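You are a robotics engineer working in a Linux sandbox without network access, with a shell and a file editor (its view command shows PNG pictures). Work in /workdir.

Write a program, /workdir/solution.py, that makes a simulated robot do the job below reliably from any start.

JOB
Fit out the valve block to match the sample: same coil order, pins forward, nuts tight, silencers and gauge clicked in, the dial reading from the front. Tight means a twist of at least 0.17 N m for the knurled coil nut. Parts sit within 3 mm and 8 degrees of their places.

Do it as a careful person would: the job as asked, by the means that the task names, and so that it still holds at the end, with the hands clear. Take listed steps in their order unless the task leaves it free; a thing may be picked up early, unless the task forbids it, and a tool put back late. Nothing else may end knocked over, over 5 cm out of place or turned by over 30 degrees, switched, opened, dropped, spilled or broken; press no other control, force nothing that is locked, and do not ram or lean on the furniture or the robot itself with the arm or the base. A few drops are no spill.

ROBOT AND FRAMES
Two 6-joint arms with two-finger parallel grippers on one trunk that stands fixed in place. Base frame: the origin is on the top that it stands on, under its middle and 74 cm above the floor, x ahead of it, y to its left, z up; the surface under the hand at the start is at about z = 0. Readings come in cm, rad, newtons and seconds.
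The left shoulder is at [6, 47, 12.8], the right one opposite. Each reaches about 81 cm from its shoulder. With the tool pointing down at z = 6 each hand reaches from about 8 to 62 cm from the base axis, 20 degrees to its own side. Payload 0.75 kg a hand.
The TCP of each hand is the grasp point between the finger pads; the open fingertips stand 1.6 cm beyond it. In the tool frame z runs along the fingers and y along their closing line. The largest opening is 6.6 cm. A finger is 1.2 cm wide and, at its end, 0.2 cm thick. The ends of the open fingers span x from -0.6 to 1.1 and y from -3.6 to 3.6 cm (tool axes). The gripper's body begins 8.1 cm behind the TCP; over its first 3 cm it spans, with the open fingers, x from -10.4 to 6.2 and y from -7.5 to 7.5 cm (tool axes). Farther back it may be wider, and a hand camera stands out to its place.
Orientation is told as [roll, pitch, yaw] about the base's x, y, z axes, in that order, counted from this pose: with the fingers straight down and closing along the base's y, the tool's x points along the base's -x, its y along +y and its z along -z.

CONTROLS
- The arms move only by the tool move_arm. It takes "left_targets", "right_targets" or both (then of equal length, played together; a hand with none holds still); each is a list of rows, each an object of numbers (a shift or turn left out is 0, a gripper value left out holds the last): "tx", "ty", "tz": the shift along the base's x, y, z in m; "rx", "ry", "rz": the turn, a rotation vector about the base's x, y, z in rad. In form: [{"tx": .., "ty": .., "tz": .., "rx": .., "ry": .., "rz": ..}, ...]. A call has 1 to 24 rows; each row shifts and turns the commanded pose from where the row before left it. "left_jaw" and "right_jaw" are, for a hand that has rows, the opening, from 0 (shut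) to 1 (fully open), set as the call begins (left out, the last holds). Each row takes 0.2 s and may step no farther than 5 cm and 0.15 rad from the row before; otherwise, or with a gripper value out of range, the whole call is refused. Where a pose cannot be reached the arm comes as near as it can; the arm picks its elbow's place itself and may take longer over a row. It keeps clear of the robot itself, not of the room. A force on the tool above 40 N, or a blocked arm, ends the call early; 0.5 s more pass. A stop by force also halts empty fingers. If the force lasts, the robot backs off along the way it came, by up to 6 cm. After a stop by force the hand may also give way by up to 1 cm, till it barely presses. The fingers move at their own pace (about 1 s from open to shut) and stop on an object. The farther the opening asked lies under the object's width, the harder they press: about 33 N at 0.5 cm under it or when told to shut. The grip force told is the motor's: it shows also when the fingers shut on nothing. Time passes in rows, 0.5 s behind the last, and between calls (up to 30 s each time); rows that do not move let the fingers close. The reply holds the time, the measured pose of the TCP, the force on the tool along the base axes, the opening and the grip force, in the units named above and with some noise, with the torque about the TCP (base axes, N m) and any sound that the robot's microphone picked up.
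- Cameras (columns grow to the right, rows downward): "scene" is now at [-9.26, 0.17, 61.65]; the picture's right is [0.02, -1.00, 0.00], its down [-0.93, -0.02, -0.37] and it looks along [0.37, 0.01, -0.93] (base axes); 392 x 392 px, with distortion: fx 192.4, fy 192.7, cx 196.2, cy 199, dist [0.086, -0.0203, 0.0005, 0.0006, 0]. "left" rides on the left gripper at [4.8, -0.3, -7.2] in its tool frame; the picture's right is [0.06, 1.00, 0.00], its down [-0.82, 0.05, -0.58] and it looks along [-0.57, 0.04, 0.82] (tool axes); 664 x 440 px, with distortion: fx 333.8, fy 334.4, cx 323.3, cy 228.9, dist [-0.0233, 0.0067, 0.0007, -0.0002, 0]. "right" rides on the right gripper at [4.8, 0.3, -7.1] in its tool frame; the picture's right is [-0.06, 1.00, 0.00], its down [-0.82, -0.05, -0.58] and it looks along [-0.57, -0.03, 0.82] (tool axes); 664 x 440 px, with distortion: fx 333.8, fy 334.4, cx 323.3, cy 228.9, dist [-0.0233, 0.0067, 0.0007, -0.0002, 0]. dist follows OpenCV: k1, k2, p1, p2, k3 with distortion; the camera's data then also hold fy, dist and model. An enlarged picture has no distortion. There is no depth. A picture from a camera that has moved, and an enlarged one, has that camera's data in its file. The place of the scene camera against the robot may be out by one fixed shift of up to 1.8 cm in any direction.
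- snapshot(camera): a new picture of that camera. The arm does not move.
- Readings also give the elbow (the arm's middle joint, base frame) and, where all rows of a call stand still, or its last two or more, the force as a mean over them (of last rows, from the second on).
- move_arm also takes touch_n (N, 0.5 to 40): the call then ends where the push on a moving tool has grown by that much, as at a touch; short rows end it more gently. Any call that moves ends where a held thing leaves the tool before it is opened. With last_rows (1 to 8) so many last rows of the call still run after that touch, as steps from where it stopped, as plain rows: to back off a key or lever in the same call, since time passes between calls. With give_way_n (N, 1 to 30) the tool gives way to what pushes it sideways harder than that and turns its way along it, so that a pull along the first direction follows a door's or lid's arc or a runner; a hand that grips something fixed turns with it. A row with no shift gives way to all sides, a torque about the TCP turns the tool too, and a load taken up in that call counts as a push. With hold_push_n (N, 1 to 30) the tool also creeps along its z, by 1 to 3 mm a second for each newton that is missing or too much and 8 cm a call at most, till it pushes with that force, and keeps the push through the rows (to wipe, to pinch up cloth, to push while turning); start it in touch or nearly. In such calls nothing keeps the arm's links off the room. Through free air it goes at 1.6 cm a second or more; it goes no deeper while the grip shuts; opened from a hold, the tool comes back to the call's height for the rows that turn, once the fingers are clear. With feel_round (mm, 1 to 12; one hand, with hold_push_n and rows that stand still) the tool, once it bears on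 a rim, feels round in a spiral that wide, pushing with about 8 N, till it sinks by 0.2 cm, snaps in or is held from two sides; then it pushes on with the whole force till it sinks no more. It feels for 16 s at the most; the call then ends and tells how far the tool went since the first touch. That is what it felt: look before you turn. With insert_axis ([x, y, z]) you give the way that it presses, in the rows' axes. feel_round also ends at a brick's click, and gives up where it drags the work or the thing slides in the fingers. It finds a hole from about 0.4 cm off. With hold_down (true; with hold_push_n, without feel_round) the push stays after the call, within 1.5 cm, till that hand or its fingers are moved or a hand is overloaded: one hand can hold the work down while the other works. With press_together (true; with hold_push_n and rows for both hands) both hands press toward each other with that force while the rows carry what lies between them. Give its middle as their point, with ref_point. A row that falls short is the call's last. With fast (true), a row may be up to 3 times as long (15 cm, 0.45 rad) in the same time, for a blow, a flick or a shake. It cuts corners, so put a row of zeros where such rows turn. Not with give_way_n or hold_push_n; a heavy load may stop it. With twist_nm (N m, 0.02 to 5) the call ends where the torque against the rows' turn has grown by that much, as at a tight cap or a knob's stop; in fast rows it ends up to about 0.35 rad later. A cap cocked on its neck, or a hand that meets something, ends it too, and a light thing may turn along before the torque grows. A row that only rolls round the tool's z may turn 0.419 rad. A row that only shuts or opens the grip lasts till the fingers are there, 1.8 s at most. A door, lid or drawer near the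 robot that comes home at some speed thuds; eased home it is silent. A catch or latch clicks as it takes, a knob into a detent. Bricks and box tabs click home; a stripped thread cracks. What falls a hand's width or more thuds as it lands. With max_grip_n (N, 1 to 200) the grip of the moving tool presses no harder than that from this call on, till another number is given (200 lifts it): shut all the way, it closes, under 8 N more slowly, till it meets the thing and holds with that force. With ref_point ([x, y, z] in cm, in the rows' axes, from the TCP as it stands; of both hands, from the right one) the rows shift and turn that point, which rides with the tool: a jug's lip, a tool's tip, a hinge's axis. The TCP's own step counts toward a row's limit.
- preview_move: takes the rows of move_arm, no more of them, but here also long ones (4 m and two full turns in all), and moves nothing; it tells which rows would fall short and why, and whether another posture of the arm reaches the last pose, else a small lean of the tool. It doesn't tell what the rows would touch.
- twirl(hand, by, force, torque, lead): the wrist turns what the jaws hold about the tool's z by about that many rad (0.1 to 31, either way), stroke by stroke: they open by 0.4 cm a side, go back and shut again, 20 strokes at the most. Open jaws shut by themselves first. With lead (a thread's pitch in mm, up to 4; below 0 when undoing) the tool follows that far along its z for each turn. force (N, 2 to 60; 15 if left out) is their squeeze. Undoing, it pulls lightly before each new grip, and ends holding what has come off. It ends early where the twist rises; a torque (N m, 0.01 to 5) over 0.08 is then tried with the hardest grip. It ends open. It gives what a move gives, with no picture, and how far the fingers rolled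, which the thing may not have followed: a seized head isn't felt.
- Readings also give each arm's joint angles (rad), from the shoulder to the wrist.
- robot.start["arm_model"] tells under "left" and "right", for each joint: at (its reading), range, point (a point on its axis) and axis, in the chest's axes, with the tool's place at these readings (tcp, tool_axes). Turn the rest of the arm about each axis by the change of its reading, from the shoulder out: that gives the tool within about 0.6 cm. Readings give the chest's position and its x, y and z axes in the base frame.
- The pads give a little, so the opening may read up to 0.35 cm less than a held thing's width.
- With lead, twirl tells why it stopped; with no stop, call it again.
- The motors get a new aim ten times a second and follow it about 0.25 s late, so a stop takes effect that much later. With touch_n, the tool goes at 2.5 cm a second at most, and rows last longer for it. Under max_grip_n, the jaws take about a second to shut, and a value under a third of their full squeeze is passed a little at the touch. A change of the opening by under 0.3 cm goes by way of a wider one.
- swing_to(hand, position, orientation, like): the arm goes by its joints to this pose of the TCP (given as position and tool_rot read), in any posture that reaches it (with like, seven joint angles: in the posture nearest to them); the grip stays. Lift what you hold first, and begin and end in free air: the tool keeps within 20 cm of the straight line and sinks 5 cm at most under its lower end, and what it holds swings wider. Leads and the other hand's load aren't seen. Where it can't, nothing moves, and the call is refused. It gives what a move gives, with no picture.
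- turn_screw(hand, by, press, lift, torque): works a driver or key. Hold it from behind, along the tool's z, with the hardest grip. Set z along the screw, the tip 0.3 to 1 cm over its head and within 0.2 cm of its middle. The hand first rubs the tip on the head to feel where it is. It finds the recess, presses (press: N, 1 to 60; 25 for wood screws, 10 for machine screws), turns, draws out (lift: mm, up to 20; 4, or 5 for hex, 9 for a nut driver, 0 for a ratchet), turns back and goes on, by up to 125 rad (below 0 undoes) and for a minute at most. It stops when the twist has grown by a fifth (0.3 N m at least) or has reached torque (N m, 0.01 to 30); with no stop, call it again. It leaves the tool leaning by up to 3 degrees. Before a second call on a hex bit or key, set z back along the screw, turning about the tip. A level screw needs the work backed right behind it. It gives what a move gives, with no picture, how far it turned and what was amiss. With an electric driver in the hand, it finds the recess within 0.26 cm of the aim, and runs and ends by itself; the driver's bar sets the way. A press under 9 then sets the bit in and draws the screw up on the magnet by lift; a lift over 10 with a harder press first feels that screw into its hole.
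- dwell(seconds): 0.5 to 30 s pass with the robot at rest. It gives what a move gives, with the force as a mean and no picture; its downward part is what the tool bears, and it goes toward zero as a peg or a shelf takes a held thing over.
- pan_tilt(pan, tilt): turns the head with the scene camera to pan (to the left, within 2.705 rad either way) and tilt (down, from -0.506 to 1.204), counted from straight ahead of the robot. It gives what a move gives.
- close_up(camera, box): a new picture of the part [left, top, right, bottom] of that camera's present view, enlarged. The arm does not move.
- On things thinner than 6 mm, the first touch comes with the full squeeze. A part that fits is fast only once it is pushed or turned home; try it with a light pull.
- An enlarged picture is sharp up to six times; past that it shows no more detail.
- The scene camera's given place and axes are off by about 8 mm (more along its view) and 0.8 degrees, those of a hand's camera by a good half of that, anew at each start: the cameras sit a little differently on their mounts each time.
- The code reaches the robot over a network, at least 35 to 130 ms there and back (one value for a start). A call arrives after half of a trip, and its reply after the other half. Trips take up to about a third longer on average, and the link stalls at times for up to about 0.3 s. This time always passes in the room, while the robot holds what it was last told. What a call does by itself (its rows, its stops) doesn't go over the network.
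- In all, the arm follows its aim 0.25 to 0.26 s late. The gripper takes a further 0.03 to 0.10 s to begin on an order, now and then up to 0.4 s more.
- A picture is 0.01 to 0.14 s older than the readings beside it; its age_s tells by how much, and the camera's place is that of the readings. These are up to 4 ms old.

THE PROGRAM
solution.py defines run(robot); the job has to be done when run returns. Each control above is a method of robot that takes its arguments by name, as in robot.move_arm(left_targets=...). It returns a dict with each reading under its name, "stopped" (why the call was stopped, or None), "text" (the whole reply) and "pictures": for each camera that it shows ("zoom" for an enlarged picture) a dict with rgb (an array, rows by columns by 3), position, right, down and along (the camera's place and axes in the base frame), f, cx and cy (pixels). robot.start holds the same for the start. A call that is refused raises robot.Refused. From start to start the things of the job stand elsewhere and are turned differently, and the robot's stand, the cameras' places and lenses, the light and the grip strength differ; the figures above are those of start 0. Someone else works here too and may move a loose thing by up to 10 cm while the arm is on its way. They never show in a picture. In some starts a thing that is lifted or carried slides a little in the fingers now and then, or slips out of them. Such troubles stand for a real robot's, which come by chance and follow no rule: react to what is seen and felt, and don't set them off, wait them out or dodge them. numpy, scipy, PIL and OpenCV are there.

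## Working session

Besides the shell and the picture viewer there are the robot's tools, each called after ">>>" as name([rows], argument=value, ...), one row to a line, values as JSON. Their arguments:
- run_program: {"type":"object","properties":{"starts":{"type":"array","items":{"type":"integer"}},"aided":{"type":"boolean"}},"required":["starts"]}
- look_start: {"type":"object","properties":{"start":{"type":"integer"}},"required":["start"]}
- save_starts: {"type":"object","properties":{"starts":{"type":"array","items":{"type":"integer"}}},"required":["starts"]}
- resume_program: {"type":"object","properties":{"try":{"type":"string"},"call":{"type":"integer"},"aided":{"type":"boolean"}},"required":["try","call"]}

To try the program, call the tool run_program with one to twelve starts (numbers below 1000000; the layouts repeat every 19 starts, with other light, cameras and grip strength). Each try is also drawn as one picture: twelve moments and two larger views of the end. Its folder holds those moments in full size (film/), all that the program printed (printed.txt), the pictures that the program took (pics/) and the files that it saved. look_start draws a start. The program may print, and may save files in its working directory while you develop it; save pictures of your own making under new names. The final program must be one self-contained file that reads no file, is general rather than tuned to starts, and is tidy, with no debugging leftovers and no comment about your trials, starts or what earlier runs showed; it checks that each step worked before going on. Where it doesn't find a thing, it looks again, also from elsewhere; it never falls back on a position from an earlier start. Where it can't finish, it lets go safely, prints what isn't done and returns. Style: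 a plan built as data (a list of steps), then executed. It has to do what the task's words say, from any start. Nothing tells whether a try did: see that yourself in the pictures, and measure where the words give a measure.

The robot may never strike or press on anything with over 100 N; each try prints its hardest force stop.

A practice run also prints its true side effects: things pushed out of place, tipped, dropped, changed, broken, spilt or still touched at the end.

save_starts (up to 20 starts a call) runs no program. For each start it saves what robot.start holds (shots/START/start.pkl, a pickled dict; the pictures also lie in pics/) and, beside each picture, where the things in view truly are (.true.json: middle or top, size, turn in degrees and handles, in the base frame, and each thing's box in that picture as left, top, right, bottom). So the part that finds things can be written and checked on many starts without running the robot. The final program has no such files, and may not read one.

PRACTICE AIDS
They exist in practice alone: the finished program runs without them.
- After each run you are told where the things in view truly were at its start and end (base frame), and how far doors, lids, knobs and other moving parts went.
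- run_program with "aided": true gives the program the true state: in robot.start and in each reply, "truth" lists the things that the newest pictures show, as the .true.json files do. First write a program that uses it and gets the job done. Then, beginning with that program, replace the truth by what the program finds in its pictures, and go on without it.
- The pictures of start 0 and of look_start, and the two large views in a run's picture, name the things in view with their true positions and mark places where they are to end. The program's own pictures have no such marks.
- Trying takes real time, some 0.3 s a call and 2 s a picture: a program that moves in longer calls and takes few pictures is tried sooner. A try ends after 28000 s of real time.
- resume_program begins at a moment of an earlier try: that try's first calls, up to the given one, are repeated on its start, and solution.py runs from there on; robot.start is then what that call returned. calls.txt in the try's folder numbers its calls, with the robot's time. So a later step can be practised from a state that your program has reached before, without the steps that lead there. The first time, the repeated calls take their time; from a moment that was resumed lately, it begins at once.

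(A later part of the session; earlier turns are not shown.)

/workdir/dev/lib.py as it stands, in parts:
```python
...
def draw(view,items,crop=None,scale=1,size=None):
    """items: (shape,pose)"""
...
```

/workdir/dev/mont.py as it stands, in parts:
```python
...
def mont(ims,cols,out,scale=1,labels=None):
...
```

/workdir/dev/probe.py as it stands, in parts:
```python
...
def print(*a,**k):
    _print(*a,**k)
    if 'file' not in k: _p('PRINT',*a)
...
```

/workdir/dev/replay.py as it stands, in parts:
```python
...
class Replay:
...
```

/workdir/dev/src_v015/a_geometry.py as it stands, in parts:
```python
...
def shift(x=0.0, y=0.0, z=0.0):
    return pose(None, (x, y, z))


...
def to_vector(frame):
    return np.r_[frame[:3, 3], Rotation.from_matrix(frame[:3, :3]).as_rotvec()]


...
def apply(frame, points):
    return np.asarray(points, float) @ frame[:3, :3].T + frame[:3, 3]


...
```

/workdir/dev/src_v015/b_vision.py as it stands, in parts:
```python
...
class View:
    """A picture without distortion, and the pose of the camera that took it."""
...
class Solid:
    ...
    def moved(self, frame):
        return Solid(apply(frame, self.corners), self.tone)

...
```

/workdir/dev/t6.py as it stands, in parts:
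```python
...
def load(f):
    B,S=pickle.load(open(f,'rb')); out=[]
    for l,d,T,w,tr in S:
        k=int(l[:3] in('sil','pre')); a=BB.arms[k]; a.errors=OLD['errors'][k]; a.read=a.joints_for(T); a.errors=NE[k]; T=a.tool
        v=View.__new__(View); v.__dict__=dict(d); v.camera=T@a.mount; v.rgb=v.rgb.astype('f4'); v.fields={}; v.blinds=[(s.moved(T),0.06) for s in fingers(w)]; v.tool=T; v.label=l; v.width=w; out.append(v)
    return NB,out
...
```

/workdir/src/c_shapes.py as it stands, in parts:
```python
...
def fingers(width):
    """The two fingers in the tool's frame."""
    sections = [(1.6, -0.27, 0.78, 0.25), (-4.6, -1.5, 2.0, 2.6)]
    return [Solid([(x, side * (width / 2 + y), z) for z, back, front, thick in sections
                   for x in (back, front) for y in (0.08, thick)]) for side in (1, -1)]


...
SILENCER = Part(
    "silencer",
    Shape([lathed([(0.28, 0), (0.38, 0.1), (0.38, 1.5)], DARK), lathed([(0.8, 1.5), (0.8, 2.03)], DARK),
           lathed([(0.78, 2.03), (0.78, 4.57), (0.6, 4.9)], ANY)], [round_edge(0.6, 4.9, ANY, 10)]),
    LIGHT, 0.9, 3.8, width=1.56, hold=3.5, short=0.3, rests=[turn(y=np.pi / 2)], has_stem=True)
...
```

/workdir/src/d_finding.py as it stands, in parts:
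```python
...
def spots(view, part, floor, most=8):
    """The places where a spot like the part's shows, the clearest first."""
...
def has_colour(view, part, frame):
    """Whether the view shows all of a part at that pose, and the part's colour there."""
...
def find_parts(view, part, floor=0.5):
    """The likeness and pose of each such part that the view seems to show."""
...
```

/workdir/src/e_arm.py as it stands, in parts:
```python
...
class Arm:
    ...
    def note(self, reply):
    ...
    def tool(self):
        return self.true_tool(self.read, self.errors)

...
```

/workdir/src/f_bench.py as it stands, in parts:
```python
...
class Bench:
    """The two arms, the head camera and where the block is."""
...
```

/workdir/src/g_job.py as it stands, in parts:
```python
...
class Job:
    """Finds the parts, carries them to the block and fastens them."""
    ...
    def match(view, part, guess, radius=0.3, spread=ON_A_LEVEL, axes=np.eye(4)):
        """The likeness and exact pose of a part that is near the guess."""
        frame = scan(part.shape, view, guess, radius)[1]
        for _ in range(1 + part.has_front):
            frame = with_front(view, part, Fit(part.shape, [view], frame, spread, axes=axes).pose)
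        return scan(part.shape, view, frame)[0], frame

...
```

```bash
cd /workdir && cat src/d_finding.py src/e_arm.py src/f_bench.py
```

```text
# ---------------------------------------------------------------------------- finding things

PINS_HIDDEN = 0.43


def blobs(view, mask, height, smallest, largest):
    """The pixels of each patch of the mask whose width, taken at that height, is in the range."""
    count, labels, stats, middles = cv2.connectedComponentsWithStats(mask.astype(np.uint8))
    for label in range(1, count):
        width = stats[label, 2:4].max() / view.scale(view.meet_level(middles[label], height))
        if stats[label, 4] >= 12 and smallest < width < largest:
            yield np.argwhere(labels == label)[:, ::-1].astype(float)


def find_block(view, guess=None):
    """The best fit of the block in the view, by its blue port rings; None if it is not there."""
    height = BLOCK_HEIGHT if guess is None else guess[2, 3]
    eye = view.camera[:3, 3]
    rings = [view.meet_level((pixels.min(0) + pixels.max(0)) / 2, height)
             for pixels in blobs(view, view.rgb @ BLUE_RING > 30, height, 1.1, 2.3)]
    starts = []
    for left, right in itertools.permutations(rings, 2):
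        for first, second in itertools.combinations(PORTS, 2):
            ratio = (first[1, 3] - second[1, 3]) / norm(left - right)
            start = (shift(*eye + ratio * (left - eye))
                     @ turn(z=np.arctan2(*(left - right)[1::-1]) - np.pi / 2) @ inverse(first))
            if abs(ratio - 1) < (0.07 if guess is None else 0.25) and (guess is None or (
                    norm(gap(start, guess)[:2]) < 5 and abs(gap(start, guess)[5]) < 0.3)):
                starts.append(start)
    best = None
    for tilt in (0,) if guess is None else (0, 0.03, -0.03, 0.06, -0.06, 0.09, -0.09):
        for start in starts:
            fit = Fit(BLOCK, [view], start @ turn(y=tilt), [0.5] * 3 + [0.04] * 3, 0.2)
            if best is None or fit.support * fit.count > best.support * best.count:
                best = fit
        if best and best.support > 0.9:
            break
    return best if best and best.support > 0.55 else None


def spots(view, part, floor, most=8):
    """The places where a spot like the part's shows, the clearest first."""
    size = 0.7 * part.spot * view.scale(view.meet_level(view.size / 2, floor))
    layer = view.rgb @ np.array(part.tone, np.float32)
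    stand_out = cv2.GaussianBlur(layer, (0, 0), 0.7 * size) - cv2.GaussianBlur(layer, (0, 0), 1.5 * size)
    peaks = np.argwhere((stand_out > 5) & (stand_out == cv2.dilate(stand_out, np.ones((int(2 * size) | 1,) * 2))))
    return peaks[np.argsort(-stand_out[tuple(peaks.T)])[:most], ::-1].astype(float)


def has_colour(view, part, frame):
    """Whether the view shows all of a part at that pose, and the part's colour there."""
    if not view.holds(view.project(apply(frame, part.shape.corners))).all():
        return False
    pixels = view.project(apply(frame, circle(0.55 * part.spot, part.eye[2], 12)))
    colour = np.median(view.colours(pixels), axis=0)
    tint, level = colour - colour.mean(), colour.mean() / np.median(view.rgb[::8, ::8].mean(2))
    if part.tone is DARK or part.tone is LIGHT:
        return norm(tint) < 0.3 * colour.mean() + 5 and (level < 0.85 if part.tone is DARK else level > 0.7)
    return tint @ part.tone > max(0.88 * norm(tint), 0.3 * colour.mean())


def find_parts(view, part, floor=0.5):
    """The likeness and pose of each such part that the view seems to show."""
    found = []
    for pixel in spots(view, part, floor):
        guesses = [shift(*view.meet_level(pixel, floor + apply(way, part.eye)[2]) - apply(way, part.eye)) @ way
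                   for way in part.ways_to_lie()]
        scans = [scan(part.shape, view, guess, 1.2) for guess in guesses]
        scans = [entry for entry in scans if has_colour(view, part, entry[1])]
        found += [max(scans, key=lambda entry: entry[0])] if scans else []
    return found


def with_front(view, part, frame):
    """The pose turned about its own axis as a coil's pins or the gauge's needle tell."""
    if not part.has_front:
        return frame
    if part is not GAUGE:
        return max(frame, frame @ turn(z=np.pi), key=lambda way: scan(COIL_PINS, view, way, 0.3)[0] or PINS_HIDDEN)
    rings = np.array([circle(radius, 3.9, 180) for radius in np.linspace(0.6, 1.3, 8)])
    redness = (view.colours(view.project(apply(frame, rings))) @ RED_NEEDLE).mean(0)
    weight = (redness - (redness.max() + np.median(redness)) / 2).clip(0)
    return frame @ turn(z=np.arctan2(*(weight @ rings[0])[1::-1]) - NEEDLE_AT_ZERO)


def find_sample(view, gauge):
    """The likeness and pose of a finished block around that gauge, and its coils' colours."""
    middle = view.meet_level(view.project(apply(gauge, GAUGE.eye)), BLOCK_HEIGHT - PORT_DEPTH + GAUGE.eye[2])
    scans = [scan(SAMPLE, view, shift(*middle[:2], BLOCK_HEIGHT) @ turn(z=yaw), 1.0)
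             for yaw in np.arange(90) * np.pi / 45]
    frame = Fit(SAMPLE, [view], max(scans, key=lambda entry: entry[0])[1], [1, 1, 1, 0.01, 0.01, 0.05]).pose
    colours = []
    for body in SAMPLE_COILS:
        middle = body.corners.mean(0)
        points = np.vstack([middle + (body.corners - middle) * (1, 1, share) for share in (-0.7, -0.2, 0.3, 0.8)])
        eye = apply(inverse(frame), view.camera[:3, 3])
        shown = ~np.any([solid.hides(eye, points, -0.15) for solid in SAMPLE.solids], axis=0)
        seen = view.colours(view.project(apply(frame, middle + 0.9 * (points[shown] - middle))))
        tint = norm(seen - seen.mean(1, keepdims=True))
        colours.append(np.median(seen[tint >= np.percentile(tint, 70)], axis=0))
    coloured = all(norm(colour - colour.mean()) > 0.2 * colour.mean() for colour in colours)
    return scan(SAMPLE, view, frame)[0] * coloured, frame, colours


# ---------------------------------------------------------------------------- the arms

JOINTS = [0, 1, 3, 4, 5, 6]
FULL_OPENING = 6.6
HAND = hand_points(4.0)


class Chain:
    """The kinematics of one arm."""

    def __init__(self, model, chest):
        self.rest = np.array(model["at"])[JOINTS]
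        self.limits = np.array(model["range"])[JOINTS]
        self.points = apply(chest, np.array(model["point"])[JOINTS])
        self.axes = np.array(model["axis"])[JOINTS] @ chest[:3, :3].T
        self.axes /= norm(self.axes)[:, None]
        self.tool = chest @ from_axes(model["tool_axes"], model["tcp"])
        self.foot = self.points[0, :2]

    def links(self, joints):
        frames = [np.eye(4)]
        for axis, point, angle in zip(self.axes, self.points, joints - self.rest):
            rotation = cv2.Rodrigues(axis * angle)[0]
            frames.append(frames[-1] @ pose(rotation, point - rotation @ point))
        return np.array(frames)

    def forward(self, joints):
        return self.links(joints)[-1] @ self.tool

    def jacobian(self, joints, point):
        """How a point that rides on the tool shifts and turns with each joint."""
        frames = self.links(joints)[:-1]
        axes = np.einsum("nij,nj->ni", frames[:, :3, :3], self.axes)
        points = np.einsum("nij,nj->ni", frames[:, :3, :3], self.points) + frames[:, :3, 3]
        return np.vstack([np.cross(axes, point - points).T, axes.T])

    def solve(self, target, joints=None):
        """The joints for a pose, near the given ones or else with the elbow up."""
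        fresh = joints is None
        if fresh:
            bearing = [np.arctan2(*(frame[1::-1, 3] - self.foot[::-1])) for frame in (target, self.tool)]
            joints = np.array([self.rest[0] + self.axes[0, 2] * wrap(bearing[0] - bearing[1]), 0.1, 1.4, 0, 1.5, 0])
            joints[5] = np.sign(self.axes[5] @ self.tool[:3, 2]) * heading(inverse(self.forward(joints)) @ target)
        for _ in range(30):
            here = self.forward(joints)
            step = np.linalg.lstsq(self.jacobian(joints, here[:3, 3]), gap(here, target), rcond=None)[0]
            joints = joints + step / max(1, np.abs(step).max() / 0.4)
            if np.abs(step).max() < 1e-5:
                return wrap(joints) if fresh else joints
        raise Trouble("a pose is out of reach")


class Arm:
    """One arm. Poses are true ones: its calibration leads from the readings to them."""

    def __init__(self, robot, side):
        self.robot, self.side = robot, side
        start = robot.start
        self.chain = Chain(start["arm_model"][side], from_axes(start["chest axes"], start["chest position"]))
        self.heard = ""
        self.note(start)
        self.lens = start["pictures"][side]
        self.told_mount = inverse(self.chain.forward(self.read)) @ told_camera(self.lens)
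        self.errors = np.zeros(18)
        self.command = None
        self.opening = FULL_OPENING
        self.lag_change = np.zeros((2, 6))

    def note(self, reply):
        rotation = Rotation.from_euler("xyz", reply[self.side + "_tool_rot"]).as_matrix()
        told = pose(rotation, reply[self.side + "_position"]) @ DOWN
        self.read = self.chain.solve(told, np.array(reply[self.side + "_joint angles"])[JOINTS])
        self.width = reply[self.side + "_gripper_width"]
        self.force = np.array(reply[self.side + "_wrist_force"])
        self.twist = abs(reply[self.side + "_wrist_torque"][2])
        self.heard += " ".join(line for line in reply["text"].splitlines() if line.startswith("heard"))
        return reply

    def stand(self, errors):
        return shift(*self.chain.foot) @ from_vector(errors[12:]) @ shift(*-self.chain.foot)

    def true_tool(self, read, errors):
        """The errors are those of the six joints, of the camera's mount and of the arm's stand."""
        return self.stand(errors) @ self.chain.forward(read + errors[:6])

    def true_mount(self, errors):
        return from_vector(errors[6:12]) @ self.told_mount

    @property
    def tool(self):
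        return self.true_tool(self.read, self.errors)

    @property
    def mount(self):
        return self.true_mount(self.errors)

    def joints_for(self, target, near=None):
        """The readings at which the tool is truly at the target."""
        seed = None if near is None else near + self.errors[:6]
        return self.chain.solve(inverse(self.stand(self.errors)) @ target, seed) - self.errors[:6]

    def reaches(self, target):
        try:
            joints = self.joints_for(target)
        except Trouble:
            return False
        low, high = self.chain.limits.T
        return ((joints > low + (0.12, 0.12, 0.42, 0.12, 0.12, 0.12)) & (joints < high - 0.12)).all()

    def lags(self, joints):
        """How far each joint trails its command when it last moved up, and when down."""
        radius = norm(self.chain.forward(joints)[:2, 3] - self.chain.foot)
        return self.lag_change + 1e-3 * np.array([[-2.5, 0.16 * radius - 5, 1, -2, -3, -2.5],
                                                  [2.5, 0.68 * radius - 3, 10, 2, 3, 2.5]])

    def anchor(self):
        """Makes the command known again by giving it as a whole pose."""
        command = self.read - self.lags(self.read)[1]
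        target = self.chain.forward(command)
        orientation = Rotation.from_matrix((target @ DOWN.T)[:3, :3]).as_euler("xyz")
        self.note(self.robot.swing_to(hand=self.side, position=target[:3, 3].tolist(),
                                      orientation=orientation.tolist(), like=np.insert(command, 2, 0).tolist()))
        self.command = command

    def message(self, rows):
        keys = ("tx", "ty", "tz", "rx", "ry", "rz")
        return {self.side + "_targets": [dict(zip(keys, np.r_[row[:3] / 100, row[3:]].tolist())) for row in rows]}

    def send(self, rows, **options):
        """Moves by rows of shift and turn. Raises when the arm is stopped or falls short."""
        for first in range(0, len(rows), 24):
            reply = self.note(self.robot.move_arm(**self.message(rows[first:first + 24]), **options))
            if reply["stopped"] or ("out of reach" in reply["text"] and np.any(rows)):
                self.command = None
                raise Stopped(f"the {self.side} arm was stopped: {reply['stopped'] or 'out of reach'}")

    def follow(self, path, free=True, **options):
        """Takes the readings along a path of joints, with commands that allow for the lag."""
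        if self.command is None:
            self.anchor()
        lag, before, commands = self.read - self.command, self.read, [self.command]
        for joints in path:
            way = np.sign(joints - before) * (np.abs(joints - before) > 1e-4)
            up, down = self.lags(joints)
            lag = np.where(way > 0, up, np.where(way < 0, down, lag))
            if before is self.read:
                commands.append(before - lag)
            commands.append(joints - lag)
            before = joints
        rows = []
        for step in self.steps(commands):
            pieces = int(max(norm(step[:3]) / 4.8, norm(step[3:]) / 0.145)) + 1
            rows += [step / pieces] * pieces
        self.send(rows + [np.zeros(6)], **options)
        self.command = commands[-1]
        if free:
            change = np.clip(self.read - self.command - lag, -0.01, 0.01)
            self.lag_change += 0.6 * change * np.array([way > 0, way < 0])

    def steps(self, path):
        frames = [self.chain.forward(joints) for joints in path]
        return [gap(start, end) for start, end in zip(frames, frames[1:])]

    def leg(self, start, end):
        """A path between two postures that runs no lower than the straight line."""
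        ends = [self.chain.forward(joints) for joints in (start, end)]
        count = int(max(norm(gap(*ends)[:3]) / 3.0, np.abs(end - start).max() / 0.11)) + 1
        path = []
        for share in np.arange(1, count + 1) / count:
            joints = start + share * (end - start)
            frame = self.chain.forward(joints)
            frame[2, 3] = max(frame[2, 3], (1 - share) * ends[0][2, 3] + share * ends[1][2, 3])
            path.append(self.chain.solve(frame, joints))
        return path

    def clearance(self, joints):
        """How far the hand stays from the head's pole and from its own upper arm."""
        points = apply(self.chain.forward(joints), HAND)[:, :2]
        return min(norm(points).min() - 3.0, norm(points - self.chain.foot).min() - 6.0)

    def route(self, start, end):
        """The legs between two postures. Where room is short, the hand goes out to roll."""
        direct = self.leg(start, end)
        if min(map(self.clearance, direct)) > min(3.0, self.clearance(start), self.clearance(end)) - 0.3:
            return [direct]
        roomy = self.chain.solve(shift(30, self.chain.foot[1] / 2, 21) @ DOWN)[:5]
        stops = [start, np.r_[roomy, start[5]], np.r_[roomy, end[5]], end]
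        return [self.leg(*pair) for pair in zip(stops, stops[1:])]

    def can_follow(self, legs):
        """Whether the arm gets along these legs without meeting the robot."""
        stride = sum(map(len, legs)) // (24 - len(legs)) + 1
        path = [self.read if self.command is None else self.command]
        path += [joints for leg in legs for joints in leg[::-stride][::-1]]
        try:
            return "fall short" not in self.robot.preview_move(**self.message(self.steps(path)))["text"]
        except self.robot.Refused:
            return False

    def can_visit(self, *targets):
        stops = [self.read, *map(self.joints_for, targets)]
        return self.can_follow([leg for pair in zip(stops, stops[1:]) for leg in self.route(*pair)])

    def travel(self, target):
        self.follow([joints for leg in self.route(self.read, self.joints_for(target)) for joints in leg])

    def glide(self, target, pace=1.0, free=True, **options):
        """Goes to a pose in a straight line, by so many cm a row."""
        start, path = self.tool, [self.read]
        step = gap(start, target)
        count = int(max(norm(step[:3]) / pace, norm(step[3:]) / 0.1)) + 1
        for share in np.arange(1, count + 1) / count:
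            frame = pose((turn(*share * step[3:]) @ start)[:3, :3], start[:3, 3] + share * step[:3])
            path.append(self.joints_for(frame, path[-1]))
        self.follow(path[1:], free, **options)

    def settle(self, target, point=(0, 0, 0), within=0.04, leeway=0.3):
        """Corrects the pose until a point of the tool is in its place, with some leeway in height."""
        for attempt in range(10):
            error = np.r_[apply(target, point) - apply(self.tool, point), gap(self.tool, target)[3:]]
            error[2] *= abs(error[2]) > leeway
            if norm(error * (1, 1, 1, 3, 3, 3)) < within * (1.2 + 0.12 * attempt):
                return
            slope = self.chain.jacobian(self.read, apply(self.chain.forward(self.read), point))
            wrist = np.linalg.solve(slope, error)[3:]
            wrist *= np.abs(wrist) > 0.005
            rest = np.linalg.solve(slope[:3, :3], error[:3] - slope[:3, 3:] @ wrist)
            rest *= np.abs(rest) * norm(slope[:3, :3].T) > 0.4 * within
            self.follow([self.read + np.r_[rest, wrist]])
        error = apply(target, point) - apply(self.tool, point)
        if norm(error[:2]) > 0.3 or abs(error[2]) > leeway + 0.4:
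            raise Trouble(f"the {self.side} hand does not get to its place")

    def roll(self, angle, pace=0.4, **options):
        """Turns the last joint alone, to that reading."""
        if self.command is None:
            self.anchor()
        count = int(abs(angle - self.command[5]) / pace) + 1
        axis = self.chain.jacobian(self.command, np.zeros(3))[3:, 5]
        self.send([np.r_[0, 0, 0, axis * (angle - self.command[5]) / count]] * count + [np.zeros(6)], **options)
        self.command = np.r_[self.command[:5], angle]

    def grip(self, opening, force=200):
        """Sets the opening and waits for the fingers. The last opening above zero is kept in mind."""
        self.opening = opening or self.opening
        self.send([np.zeros(6)] * 5, **{self.side + "_jaw": opening / FULL_OPENING}, max_grip_n=force)

    def look(self, points, margin=0.0):
        """An enlarged view of the points, and so many cm around them, with the hand's camera."""
        camera = self.tool @ self.mount
        around = margin * np.vstack([camera[:3, :2].T, -camera[:3, :2].T])
        pixels = View(self.lens, camera).project(np.reshape(points, (-1, 1, 3)) + around).reshape(-1, 2)
        size = np.array(self.lens["rgb"].shape[1::-1])
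        low, high = pixels.min(0).clip(0, size), pixels.max(0).clip(0, size)
        half = size / 2 * np.clip(((high - low) / size).max(), 0.2, 1)
        middle = np.clip((low + high) / 2, half, size - half)
        frame = np.r_[middle - half, middle + half].round().astype(int).tolist()
        view = View(self.robot.close_up(camera=self.side, box=frame)["pictures"]["zoom"], camera)
        view.blinds = [(solid.moved(self.tool), 0.06) for solid in fingers(self.width)]
        return view


# ---------------------------------------------------------------------------- the bench

TRAVEL_HEIGHT = 14.5
SURVEY_TILES = [(x, y) for x in (27, -2, 56) for y in (0, 29, -29)]
CALIBRATION_VIEWS = [(0, 0, 0), (0, 0.25, 0), (0.7, 0, 0.2), (1.5, 0, 0), (2.3, -0.15, 0), (3.1, 0, 0),
                     (-2.3, 0.15, 0), (-1.5, 0, 0), (-0.7, 0, -0.2), (0, -0.25, 0)]


class Bench:
    """The two arms, the head camera and where the block is."""

    def __init__(self, robot):
        self.robot = robot
        self.arms = [Arm(robot, "left"), Arm(robot, "right")]
        self.block = None
        self.sightings = []
        self.head_shift = np.zeros(3)
        self.head = None

    def rise(self, arm, height=TRAVEL_HEIGHT):
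        if arm.tool[2, 3] < height - 1:
            arm.glide(shift(z=height - arm.tool[2, 3]) @ arm.tool, 2.0)

    def park(self, arm):
        place = shift(*arm.chain.foot + (25, 0), 28) @ DOWN
        if norm(gap(arm.tool, place)[:3]) > 3:
            self.rise(arm)
            arm.travel(place)

    def make_way(self, arm):
        for other in self.arms:
            if other is not arm:
                self.park(other)
        self.rise(arm)

    def can_go(self, arm, *tools):
        if not all(map(arm.reaches, tools)):
            return False
        self.make_way(arm)
        return arm.can_visit(*tools)

    def go(self, arm, tool):
        """Takes a hand to a pose high above the bench, with the other one out of the way."""
        self.make_way(arm)
        arm.travel(tool)

    def head_view(self, x, y, half=18.0):
        """An enlarged view of a square of the bench with the head camera."""
        if self.head is None:
            self.robot.pan_tilt(pan=0.0, tilt=1.2)
            self.head = self.robot.snapshot(camera="scene")["pictures"]["scene"]
        whole = View(self.head)
        flat = (whole.project(box((x - half, x + half), (y - half, y + half), (0, 4)).corners) - whole.centre)
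        square = (flat ** 2).sum(1, keepdims=True) / whole.focal ** 2
        pixels = whole.centre + flat * np.polyval([self.head["dist"][1], self.head["dist"][0], 1], square)
        frame = np.r_[pixels.min(0), pixels.max(0)].clip(0, np.tile(whole.size, 2)).round().astype(int)
        picture = self.robot.close_up(camera="scene", box=frame.tolist())["pictures"]["zoom"]
        return View(picture, shift(*self.head_shift) @ told_camera(picture))

    def overview(self):
        """Views of the whole bench with the head camera."""
        for arm in self.arms:
            self.park(arm)
        for x, y in SURVEY_TILES:
            yield self.head_view(x, y)

    def other_views(self):
        """Views from high above with the hands' cameras."""
        for x, y in itertools.product((32, 15, 48, -2), (38, 19, 0, -19, -38)):
            for arm, yaw in itertools.product(self.arms, (0, np.pi)):
                camera = shift(x, y, 36) @ turn(z=yaw + np.pi / 2) @ DOWN
                tool = camera @ shift(y=4) @ turn(x=-0.25) @ inverse(arm.mount)
                if self.can_go(arm, tool):
                    self.go(arm, tool)
                    yield arm.look((x, y, 0), 16)
                    break

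    def locate_block(self):
        for arm in self.arms:
            self.park(arm)
        for view in itertools.chain([self.head_view(20, 0)], self.overview(), self.other_views()):
            fit = find_block(view)
            if fit and fit.count > 100:
                place = view.meet_level(view.project(fit.pose[:3, 3]), BLOCK_HEIGHT)
                self.block = shift(*place) @ turn(z=heading(fit.pose))
                return
        raise Trouble("the valve block is not to be seen")

    def align_head(self):
        """Learns from the block how the head camera's place is off."""
        for arm in self.arms:
            self.park(arm)
        fit = find_block(self.head_view(*self.block[:2, 3]))
        if fit and fit.count > 100:
            self.head_shift += self.block[:3, 3] - fit.pose[:3, 3]

    def calibrate(self, arm):
        """Looks at the block from all round, to learn how the arm's readings and camera are off."""
        aim = apply(self.block, (3.0, 0, 2.5))
        good = 0
        for yaw, pitch, roll in CALIBRATION_VIEWS:
            attitude = turn(z=yaw * np.sign(arm.chain.foot[1]) * -1) @ turn(roll, pitch, 0) @ DOWN
            target = shift(*aim - apply(attitude @ arm.mount, (0, -3.5, 18.0))) @ attitude
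            if not self.can_go(arm, target):
                continue
            self.go(arm, target)
            view = arm.look(apply(self.block, np.vstack(BLOCK.marks)[:, :3]), 1.2 if good else 3.5)
            fit = find_block(view, self.block)
            if fit and fit.count > 80:
                good += 1
                self.sightings.append((arm, arm.read, view, fit))
                self.adjust()
        if good < 5:
            raise Trouble(f"the {arm.side} hand does not see the block well enough")

    def adjust(self):
        """Finds the block's pose and the arms' errors that explain all sightings best."""
        noise = np.diag(np.square([0.012] * 3 + [0.0008] * 3))
        weights = [np.linalg.cholesky(np.linalg.inv(np.linalg.inv(fit.information + np.eye(6)) + noise)).T
                   for *_, fit in self.sightings]
        spread = np.tile([0.03] * 6 + [0.45] * 3 + [0.007] * 3 + [0.12] * 3 + [0.003] * 3, 2)

        def unpack(values):
            return shift(values[0], values[1], BLOCK_HEIGHT) @ turn(z=values[2]), values[3:].reshape(2, -1)

        def residuals(values):
            block, errors = unpack(values)
            found = [values[3:] / spread, (values[:2] - self.block[:2, 3]) / 2.0]
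            for (arm, read, view, fit), weight in zip(self.sightings, weights):
                own = errors[self.arms.index(arm)]
                camera = arm.true_tool(read, own) @ arm.true_mount(own)
                miss = weight @ to_vector(inverse(fit.pose) @ view.camera @ inverse(camera) @ block)
                found.append(miss / (1 + (norm(miss) / 6) ** 2) ** 0.25)
            return np.concatenate(found)

        start = np.r_[self.block[:2, 3], heading(self.block), self.arms[0].errors, self.arms[1].errors]
        result = least_squares(residuals, start, x_scale=np.r_[1, 1, 0.03, spread], max_nfev=12)
        self.block, errors = unpack(result.x)
        for arm, values in zip(self.arms, errors):
            arm.errors = values
```

```bash
cd /workdir && for s in 7; do echo "== $s"; grep -v "      roll\|  sight (" runs/016_start$s/trace.txt | cut -c1-220 | grep -n "" | awk 'NR<400' | grep -v "push to\|free_roll\|    aim\|load like" | head -120; done
```

```text
== 7
1:90   survey coi(5,32) coi(10,23) coi(8,28) nut(5,18) gau(27,-25) nut(2,24) nut(-2,30) sil(27,-19) sil(12,-9)
2:90 block [11.84 1.95 2.4 0. 0. -0.52] 19
3:90 perform (left coil on) cpu 47
4:93   inspect (coil, [ 7.73 27.68 0.5 0. 0. 36. ]) -> (, [ 7.43 27.57 0.87 -0.09 -0.21 39.37])
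5:93   survey coi(10,23) coi(7,27) nut(2,24) coi(5,32) nut(5,18) gau(27,-25) nut(-2,30) sil(27,-19) sil(12,-9)
6:94   next_move (coil, [ 7.43 27.57 0.87 -0.09 -0.21 39.37]) -> (left, [ 0. -0. 2.4 0. -0. 180.01], [18.48 7.09 5.2 0. 0. -0.52])
11:118     confirm 0.64 [ 0.04 -0.03 0.05 -0.11 -0.18 0.1 ]
12:118 perform (middle coil on) cpu 51
13:121   inspect (coil, [10.04 22.97 0.5 0. 0. 18. ]) -> (, [10.07 23.14 0.9 -0.17 0.27 25.31])
14:121   survey coi(10,23) nut(5,18) nut(2,24) coi(5,32) gau(27,-25) nut(-2,30) sil(27,-19) sil(12,-9)
15:122   next_move (coil, [10.07 23.14 0.9 -0.17 0.27 25.31]) -> (left, [ 0. -0. 2.4 0. -0. 180.01], [18.44 1.89 5.2 0. 0. -0.52])
20:151     confirm 0.77 [-0.01 -0.02 0.09 -0.2 0.11 0.26]
21:151 perform (right coil on) cpu 55
22:154   inspect (coil, [ 5.1 32.24 0.5 0. 0. 36. ]) -> (, [ 4.75 31.99 0.88 -0.02 -0.27 35.35])
23:154   survey coi(5,32) nut(-2,30) sil(-2,26 L) nut(5,18) nut(2,24) gau(27,-25) sil(27,-19) sil(12,-9)
24:252   next_move (coil, [ 4.75 31.99 0.88 -0.02 -0.27 35.35]) -> (left, [ -0.53 0. 2.85 -22.44 0. 178.61], [ 12.07 5.05 2.4 0. 0. -45.52])
25:256   sight TROUBLE the coil is not as it should be
26:256 PRINT right coil on: the coil is not as it should be
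27:256 recover () cpu 76
28:269   survey coi(6,29) gau(27,-25) nut(2,24) nut(6,18) nut(-2,30) sil(12,-9) sil(27,-19)
29:272   inspect (coil, [ 5.59 29.29 0.5 0. 0. 36. ]) -> (, [ 5.3 29.1 0.88 -0.09 -0.16 34.14])
30:272   survey coi(5,29) nut(-3,30) nut(2,24) sil(10,20 L) gau(27,-25) nut(6,18) sil(12,-9) sil(27,-19)
31:273   next_move (coil, [ 5.3 29.1 0.88 -0.09 -0.16 34.14]) -> (left, [ 0. -0. 2.4 0. -0. 180.01], [18.39 -3.31 5.2 0. 0. -0.52])
37:306     confirm 0.74 [ 0.07 0.02 0.09 -0.04 -0.04 0.47]
38:306 perform (left nut on) cpu 93
39:310   inspect (nut, [-2.53 29.77 0.5 0. 0. 0. ]) -> (, [-2.33 29.9 0.89 0.43 0.41 1.86])
40:310   survey nut(2,24) nut(-2,30) sil(10,20 L) gau(27,-25) nut(6,18) sil(12,-9) sil(27,-19)
41:311   next_move (nut, [-2.33 29.9 0.89 0.43 0.41 1.86]) -> (left, [ 0. 0. 1.9 -0. -0. -112.51], [ 18.48 7.09 8.2 0. 0. 111.99])
45:339     confirm 0.66 [-0. 0.01 0.71 0.22 -0.79 -0.35]
46:339 perform (left nut tight) cpu 97
48:394    TEXT move_arm ['stopped in row 3 (left hand): the torque grew by the amount asked; the commanded pose is now the measured one']
49:409     confirm 0.64 [ 0. 0.03 -0.02 0.55 -0.43 3.78]
50:409 perform (middle nut on) cpu 97
51:412   inspect (nut, [ 1.88 24.04 0.5 0. 0. 0. ]) -> (, [ 1.77 24.3 1.36 1.51 0.32 2.52])
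52:412   survey nut(2,24) sil(10,20 L) gau(27,-25) nut(6,18) sil(12,-9) sil(27,-19)
53:413   next_move (nut, [ 1.77 24.3 1.36 1.51 0.32 2.52]) -> (left, [ 0. 0. 1.9 -0. -0. -112.51], [ 18.44 1.89 8.2 0. 0. 111.99])
57:438     confirm 0.66 [-0.03 0.02 0.74 -0.2 -0.11 1.25]
58:438 perform (middle nut tight) cpu 101
60:482    TEXT move_arm ['stopped in row 18 (left hand): the torque grew by the amount asked; the commanded pose is now the measured one']
61:493     confirm 0.62 [-0.01 0.02 -0.04 0.81 -0.69 8.22]
62:493 perform (right nut on) cpu 102
63:497   inspect (nut, [ 5.51 18.13 0.5 0. 0. 0. ]) -> (, [ 5.33 18.22 0.95 -0.16 0.95 -5.96])
64:497   survey nut(5,18) sil(10,20 L) gau(27,-25) sil(12,-9) sil(27,-19)
65:498   next_move (nut, [ 5.33 18.22 0.95 -0.16 0.95 -5.96]) -> (left, [ 0. 0. 1.9 -0. -0. -90.01], [18.39 -3.31 8.2 0. 0. 89.49])
69:519     confirm 0.66 [ 0.02 0.02 0.73 -0.15 -0.49 -3.02]
70:519 perform (right nut tight) cpu 105
72:572    TEXT move_arm ['stopped in row 3 (right hand): the torque grew by the amount asked; the commanded pose is now the measured one']
73:591     confirm 0.67 [ 0.03 -0. 0.03 -0.21 0.04 -0.82]
74:591 perform (left silencer in) cpu 106
75:596   inspect (silencer, [ 9.53 20.07 1.3 -28.19 86.76 28.19]) -> (, None)
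76:600   inspect (silencer, [12.31 -8.56 0.5 0. 0. 0. ]) -> (, None)
77:603   inspect (silencer, [ 27.31 -19.01 0.5 0. 0. 0. ]) -> (, [ 27.49 -18.88 0.81 0.15 0.06 0.25])
78:603   survey sil(27,-19) gau(27,-25)
79:604   next_move (silencer, [ 27.49 -18.88 0.81 0.15 0.06 0.25]) -> (right, [-0. -0. 3.8 0. -0. 45. ], [11.89 8.15 0.9 0. 0. 89.49])
86:629    TEXT move_arm ['heard: snap']
88:633     confirm 0.73 [-0.02 -0.02 0.01 0.03 -0. 1.14]
89:633 perform (right silencer in) cpu 122
90:643   survey gau(27,-25) sil(12,-9)
91:646   inspect (silencer, [12.31 -8.56 0.5 0. 0. 0. ]) -> (, None)
92:727   survey gau(27,-25) sil(13,-9) nut(24,8) nut(41,-13)
93:731   inspect (silencer, [12.53 -8.54 0.5 0. 0. 0. ]) -> (, None)
94:731 PRINT right silencer in: no silencer is to be found
95:731 recover () cpu 176
96:743   survey gau(27,-25) sil(12,-9)
97:746   inspect (silencer, [12.2 -8.55 0.5 0. 0. 0. ]) -> (, None)
98:827   survey nut(7,27) gau(27,-25) sil(12,-9) nut(7,8)
99:831   inspect (silencer, [12.48 -8.59 0.5 0. 0. 0. ]) -> (, None)
100:831 PRINT right silencer in: no silencer is to be found
101:831 recover () cpu 234
102:843   survey gau(27,-25) sil(12,-9)
103:846   inspect (silencer, [12.31 -8.56 0.5 0. 0. 0. ]) -> (, None)
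104:927   survey nut(7,27) gau(27,-25) sil(12,-9) nut(41,46)
105:931   inspect (silencer, [12.45 -8.57 0.5 0. 0. 0. ]) -> (, None)
106:931 PRINT right silencer in: no silencer is to be found
107:931 recover () cpu 291
108:943   survey gau(27,-25) sil(12,-9)
109:946   inspect (silencer, [12.31 -8.56 0.5 0. 0. 0. ]) -> (, None)
110:1027   survey gau(27,-25) sil(13,-9)
111:1031   inspect (silencer, [12.57 -8.56 0.5 0. 0. 0. ]) -> (, None)
112:1031 PRINT right silencer in: no silencer is to be found
113:1031 recover () cpu 349
114:1043   survey gau(27,-25) sil(12,-9)
115:1046   inspect (silencer, [12.2 -8.55 0.5 0. 0. 0. ]) -> (, None)
116:1127   survey gau(27,-25) sil(13,-9) nut(7,8)
117:1131   inspect (silencer, [12.56 -8.52 0.5 0. 0. 0. ]) -> (, None)
118:1131 PRINT right silencer in: no silencer is to be found
119:1131 recover () cpu 406
120:1134 perform (gauge in) cpu 406
121:1143   survey gau(27,-25) sil(12,-9)
122:1146   inspect (gauge, [ 26.51 -25.04 0.5 0. 0. 0. ]) -> (, [ 26.72 -24.85 0.73 -0.12 -0.16 -8.29])
123:1146   survey gau(27,-25) sil(12,-9)
124:1147   next_move (gauge, [ 26.72 -24.85 0.73 -0.12 -0.16 -8.29]) -> (right, [-0. -0. 4. 0. -0. 22.5], [11.84 1.95 0.9 0. 0. -0.52])
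129:1169    TEXT move_arm ['heard: snap']
131:1173     confirm 0.93 [ 0.01 -0.01 0.02 -0.09 0.07 -0.29]
132:1173 recover () cpu 428
133:1176 PRINT Not done: right silencer in
134:1176 PRINT calls 1176 real 3233 cpu 429
```

```bash
cd /workdir && cat dev/shots.py dev/replay.py dev/data.py dev/lib.py; ls runs/016_start7 | head -20; python dev/shots.py 016_start7 v/a.png 3 0.8 600 646 731 643 642 641
```

```text
import sys; sys.path.insert(0,'dev')
from lib import *; from replay import Replay; from mont import mont
R=Replay('runs/'+sys.argv[1]); out=sys.argv[2]; cols=int(sys.argv[3]); sc=float(sys.argv[4]); ims=[];lab=[]
for a in sys.argv[5:]:
    n=int(a)
    while n not in R.files: n-=1
    ims.append(cv2.imread(R.files[n])); lab.append(n)
mont(ims,cols,out,sc,lab)
import pickle,glob,cv2,os
class Diverged(BaseException): pass
class Replay:
    class Refused(Exception): pass
    def __init__(s,folder):
        d=pickle.load(open(folder+'/log.pkl','rb')); s.folder=folder; s.start=d['start']; s.log=d['log']; s.k=0; s.truth=s.start.get('truth')
        for c,p in s.start['pictures'].items(): p['rgb']=cv2.imread(f'{folder}/pics/000_{c}.png')[...,::-1].copy()
        files=sorted((f for f in glob.glob(folder+'/pics/*.png') if '/000_' not in f),key=lambda f:int(os.path.basename(f).split('_')[0]))
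        s.files=dict(zip([i+1 for i,l in enumerate(s.log) if l[2].get('pictures')],files))
    def at(s,n):
        r=dict(s.log[n-1][2])
        if r.get('pictures'): r['pictures']={c:dict(p,rgb=cv2.imread(s.files[n])[...,::-1].copy()) for c,p in r['pictures'].items()}
        return r
    def __getattr__(s,name):
        def call(**k):
            if s.k>=len(s.log) or s.log[s.k][0]!=name: raise Diverged(s.k,name)
            s.k+=1; r=s.at(s.k); s.truth=r.get('truth') or s.truth
            return r
        return call
# builds, per run, a list of hand-camera pictures with the calibrated camera pose and the truth
import sys,pickle,os; sys.path.insert(0,'dev')
from lib import *; from replay import *; from mont import mont
def build(run):
    R=Replay('runs/'+run); b=Bench(R); b.locate_block()
    for a in b.arms: b.calibrate(a)
    out=[]
    for n in range(R.k+1,len(R.log)+1):
        name,k,r=R.log[n-1]
        if name in('move_arm','swing_to'):
            for a in b.arms:
                if a.side+'_targets' in k or k.get('hand')==a.side: a.note(r)
        if name=='close_up' and k['camera']!='scene':
            a=b.arms[k['camera']=='right']
            out.append(dict(run=run,n=n,file=R.files[n],pic=r['pictures']['zoom'],tool=a.tool,camera=a.tool@a.mount,width=a.width,truth=r.get('truth'),side=a.side,block=b.block))
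    pickle.dump(out,open(f'runs/{run}/shots.pkl','wb'))
def shots(run):
    return pickle.load(open(f'runs/{run}/shots.pkl','rb'))
def view_of(s):
    v=View(dict(s['pic'],rgb=cv2.imread(s['file'])[...,::-1].copy()),s['camera'])
    v.blinds=[(solid.moved(s['tool']),0.06) for solid in fingers(s['width'])]
    return v
if __name__=='__main__':
    for run in sys.argv[1:]: build(run)
import glob,os
exec(''.join(open(f).read() for f in sorted(glob.glob('/workdir/src/[a-z]_*.py'))))
np.set_printoptions(precision=3,suppress=True,linewidth=200)
def undist(p):
    if 'dist' not in p: return p
    K=np.array([[p['f'],0,p['cx']],[0,p['fy'],p['cy']],[0,0,1.]]);N=K.copy();N[1,1]=p['f']
    mx,my=cv2.initUndistortRectifyMap(K,np.array(p['dist'],float),None,N,p['rgb'].shape[1::-1],cv2.CV_32FC1)
    q={k:v for k,v in p.items() if k not in('dist','fy')}; q['rgb']=cv2.remap(p['rgb'],mx,my,cv2.INTER_CUBIC); return q
def draw(view,items,crop=None,scale=1,size=None):
    """items: (shape,pose)"""
    im=view.rgb.clip(0,255).astype(np.uint8)[...,::-1]
    o=np.zeros(2)
    if crop is not None:
        c=view.project(crop[0]); r=crop[1]*view.scale(crop[0]); scale=(size or 300)/(2*r); o=c-r
        im=cv2.warpAffine(im,np.array([[scale,0,-o[0]*scale],[0,scale,-o[1]*scale]]),(size or 300,)*2,flags=cv2.INTER_CUBIC)
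    else: im=cv2.warpAffine(im,np.array([[scale,0,0],[0,scale,0.]]),tuple((view.size*scale).astype(int)),flags=cv2.INTER_CUBIC)
    im=im.copy()
    for sh,T in items:
        rows=sh.edges(T,view)
        if not len(rows): continue
        n,t,g=find_edges(view,T,rows,2.0); uv=view.project(apply(T,rows[:,:3]))
        for u,tt,gg in zip(uv,t,g):
            ok=gg and norm(u-tt)<1.2
            cv2.circle(im,tuple(np.int32(np.round((u-o)*scale*16))),20,(0,255,255) if ok else (255,0,255),-1,cv2.LINE_AA,4)
    return im
calls.txt
film
film.png
log.pkl
pics
printed.txt
solution.py
trace.txt
```

View /workdir/v/a.png

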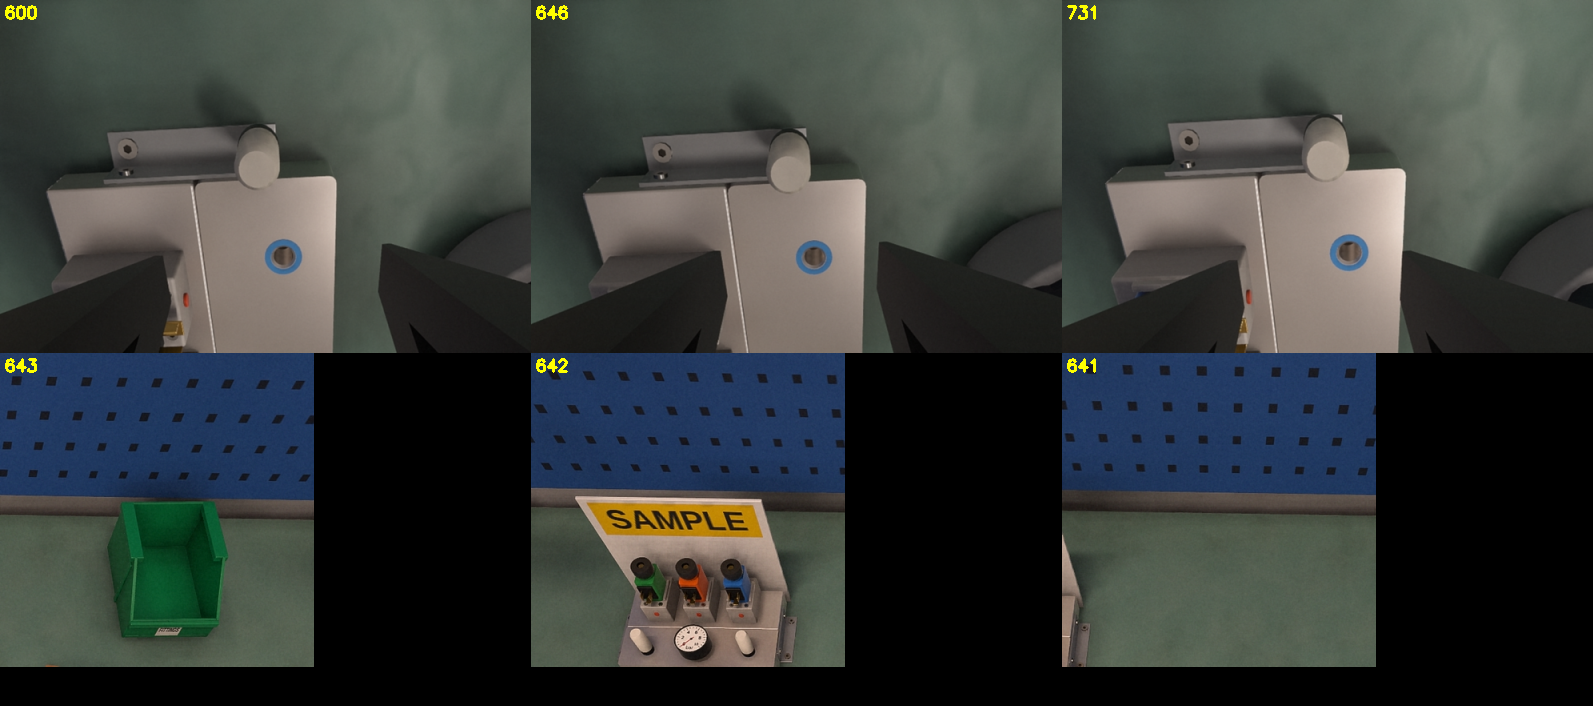

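```bash
cd /workdir && cat > dev/data.py <<'EOF'
# per run: a list of hand-camera pictures with the calibrated camera pose and the truth
import sys,pickle,os; sys.path.insert(0,'dev')
from lib import *; from replay import *; from mont import mont
def bench_of(run):
    R=Replay('runs/'+run); b=Bench(R); st=pickle.load(open(f'runs/{run}/log.pkl','rb'))['state']
    b.block=st['block']; b.head_shift=st['head_shift']
    for a,e in zip(b.arms,st['errors']): a.errors=e
    return R,b,st
def build(run):
    R,b,st=bench_of(run); out=[]
    for n in range(1,len(R.log)+1):
        name,k,r=R.log[n-1]
        if name in('move_arm','swing_to'):
            for a in b.arms:
                if a.side+'_targets' in k or k.get('hand')==a.side: a.note(r)
        if name=='close_up' and k['camera']!='scene':
            a=b.arms[k['camera']=='right']
            out.append(dict(run=run,n=n,file=R.files[n],pic=r['pictures']['zoom'],tool=a.tool,camera=a.tool@a.mount,width=a.width,truth=r.get('truth'),side=a.side,block=b.block,tones=st['tones']))
    pickle.dump(out,open(f'runs/{run}/shots.pkl','wb'))
def shots(run):
    if not os.path.exists(f'runs/{run}/shots.pkl'): build(run)
    return pickle.load(open(f'runs/{run}/shots.pkl','rb'))
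def shot(run,n): return [s for s in shots(run) if s['n']<=n][-1]
def view_of(s):
    v=View(dict(s['pic'],rgb=cv2.imread(s['file'])[...,::-1].copy()),s['camera'])
    v.blinds=[(solid.moved(s['tool']),0.06) for solid in fingers(s['width'])]
    return v
if __name__=='__main__':
    for run in sys.argv[1:]: build(run)
EOF
cat > dev/t20.py <<'EOF'
import sys; sys.path.insert(0,'dev')
from data import *
ims=[]
for n in (600,646,731):
    s=shot('016_start7',n); v=view_of(s)
    print([ (t['name'],t.get('middle') or t.get('top')) for t in s['truth'] if 'sil' in t['name']])
    for floor in (0.4,2.3):
        print(floor,'spots',spots(v,SILENCER,floor).tolist())
        print([(round(l,2),f[:3,3]) for l,f in find_parts(v,SILENCER,floor)])
    l,f=Job.match(v,SILENCER,shift(12.3,-8.56,0.5),1.0); print(l,to_vector(f),has_colour(v,SILENCER,f))
    ims.append(draw(v,[(SILENCER.shape,f)],(apply(f,(0,0,3)),3),size=400))
mont(ims,3,'v/a.png',1,None) if False else cv2.imwrite('v/a.png',np.hstack(ims))
EOF
python dev/t20.py
```

```text
[('silencer', None), ('silencer', None)]
0.4 spots [[402.0, 241.0], [86.0, 258.0], [325.0, 201.0], [663.0, 340.0], [244.0, 174.0], [0.0, 370.0], [477.0, 440.0], [509.0, 287.0]]
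[(np.float64(0.36), array([11.631, -9.274,  1.196])), (np.float64(0.36), array([16.704, -8.401,  1.196])), (np.float64(0.42), array([16.735, -8.017,  1.196])), (np.float64(0.36), array([18.499, -7.994,  1.196])), (np.float64(0.27), array([21.476, -6.824,  1.196])), (np.float64(0.26), array([ 7.314, -1.401,  1.196]))]
2.3 spots [[401.0, 244.0], [89.0, 260.0], [324.0, 203.0], [663.0, 340.0], [0.0, 368.0], [509.0, 285.0], [476.0, 440.0], [238.0, 174.0]]
[(np.float64(0.4), array([11.029, -8.463,  2.3  ])), (np.float64(0.33), array([22.562, -7.056,  3.096])), (np.float64(0.43), array([16.749, -8.515,  3.096])), (np.float64(0.27), array([20.685, -6.578,  3.096])), (np.float64(0.25), array([ 7.656, -2.381,  3.096])), (np.float64(0.34), array([18.334, -8.551,  3.096]))]
0.4004943749261281 [12.592 -8.609 -0.044  0.021 -0.002 -0.081] True
[('silencer', None), ('silencer', None)]
0.4 spots [[401.0, 246.0], [93.0, 261.0], [324.0, 208.0], [261.0, 357.0], [498.0, 297.0], [258.0, 409.0], [0.0, 383.0], [247.0, 179.0]]
[(np.float64(0.36), array([11.622, -9.38 ,  1.196])), (np.float64(0.34), array([16.768, -8.449,  1.196])), (np.float64(0.41), array([16.786, -8.044,  1.196])), (np.float64(0.27), array([10.516, -4.193,  1.196])), (np.float64(0.27), array([ 2.299, -5.337,  1.196])), (np.float64(0.5), array([16.448, -4.363,  1.196])), (np.float64(0.37), array([18.546, -8.087,  1.196]))]
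2.3 spots [[399.0, 249.0], [97.0, 264.0], [324.0, 209.0], [263.0, 359.0], [259.0, 410.0], [0.0, 381.0], [498.0, 295.0], [242.0, 179.0]]
[(np.float64(0.37), array([10.978, -8.528,  2.3  ])), (np.float64(0.32), array([22.489, -7.063,  3.096])), (np.float64(0.43), array([16.681, -8.591,  3.096])), (np.float64(0.29), array([16.142, -5.882,  3.096])), (np.float64(0.14), array([11.505, -4.84 ,  3.096])), (np.float64(0.21), array([20.737, -7.42 ,  3.096])), (np.float64(0.26), array([ 2.83 , -6.243,  3.096])), (np.float64(0.34), array([18.379, -8.995,  3.096]))]
0.40934233816843185 [12.599 -8.643  0.054  0.024 -0.003 -0.065] True
[('silencer', None), ('silencer', None)]
0.4 spots [[410.0, 233.0], [409.0, 295.0], [83.0, 249.0], [332.0, 190.0], [249.0, 162.0], [501.0, 309.0], [248.0, 349.0], [243.0, 407.0]]
[(np.float64(0.38), array([11.557, -9.254,  1.196])), (np.float64(0.42), array([ 9.072, -0.096,  1.196])), (np.float64(0.34), array([16.697, -8.428,  1.196])), (np.float64(0.43), array([12.563, -8.769,  0.4  ])), (np.float64(0.38), array([18.235, -8.069,  1.196])), (np.float64(0.31), array([ 8.882, -6.139,  0.4  ])), (np.float64(0.37), array([20.546, -4.1  ,  1.196])), (np.float64(0.34), array([20.496, -0.237,  1.196]))]
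2.3 spots [[409.0, 236.0], [408.0, 290.0], [87.0, 252.0], [332.0, 191.0], [246.0, 162.0], [250.0, 351.0], [503.0, 306.0], [247.0, 404.0]]
[(np.float64(0.42), array([11.003, -8.427,  2.3  ])), (np.float64(0.42), array([ 9.198, -1.051,  3.096])), (np.float64(0.37), array([18.511, -8.454,  2.3  ])), (np.float64(0.4), array([11.184, -8.444,  2.3  ])), (np.float64(0.33), array([19.864, -8.927,  3.096])), (np.float64(0.39), array([20.27 , -4.931,  3.096])), (np.float64(0.29), array([ 9.105, -6.698,  2.3  ])), (np.float64(0.36), array([20.309, -1.474,  3.096]))]
0.43598000965421163 [12.578 -8.743  0.332  0.003 -0.001  0.021] True
```

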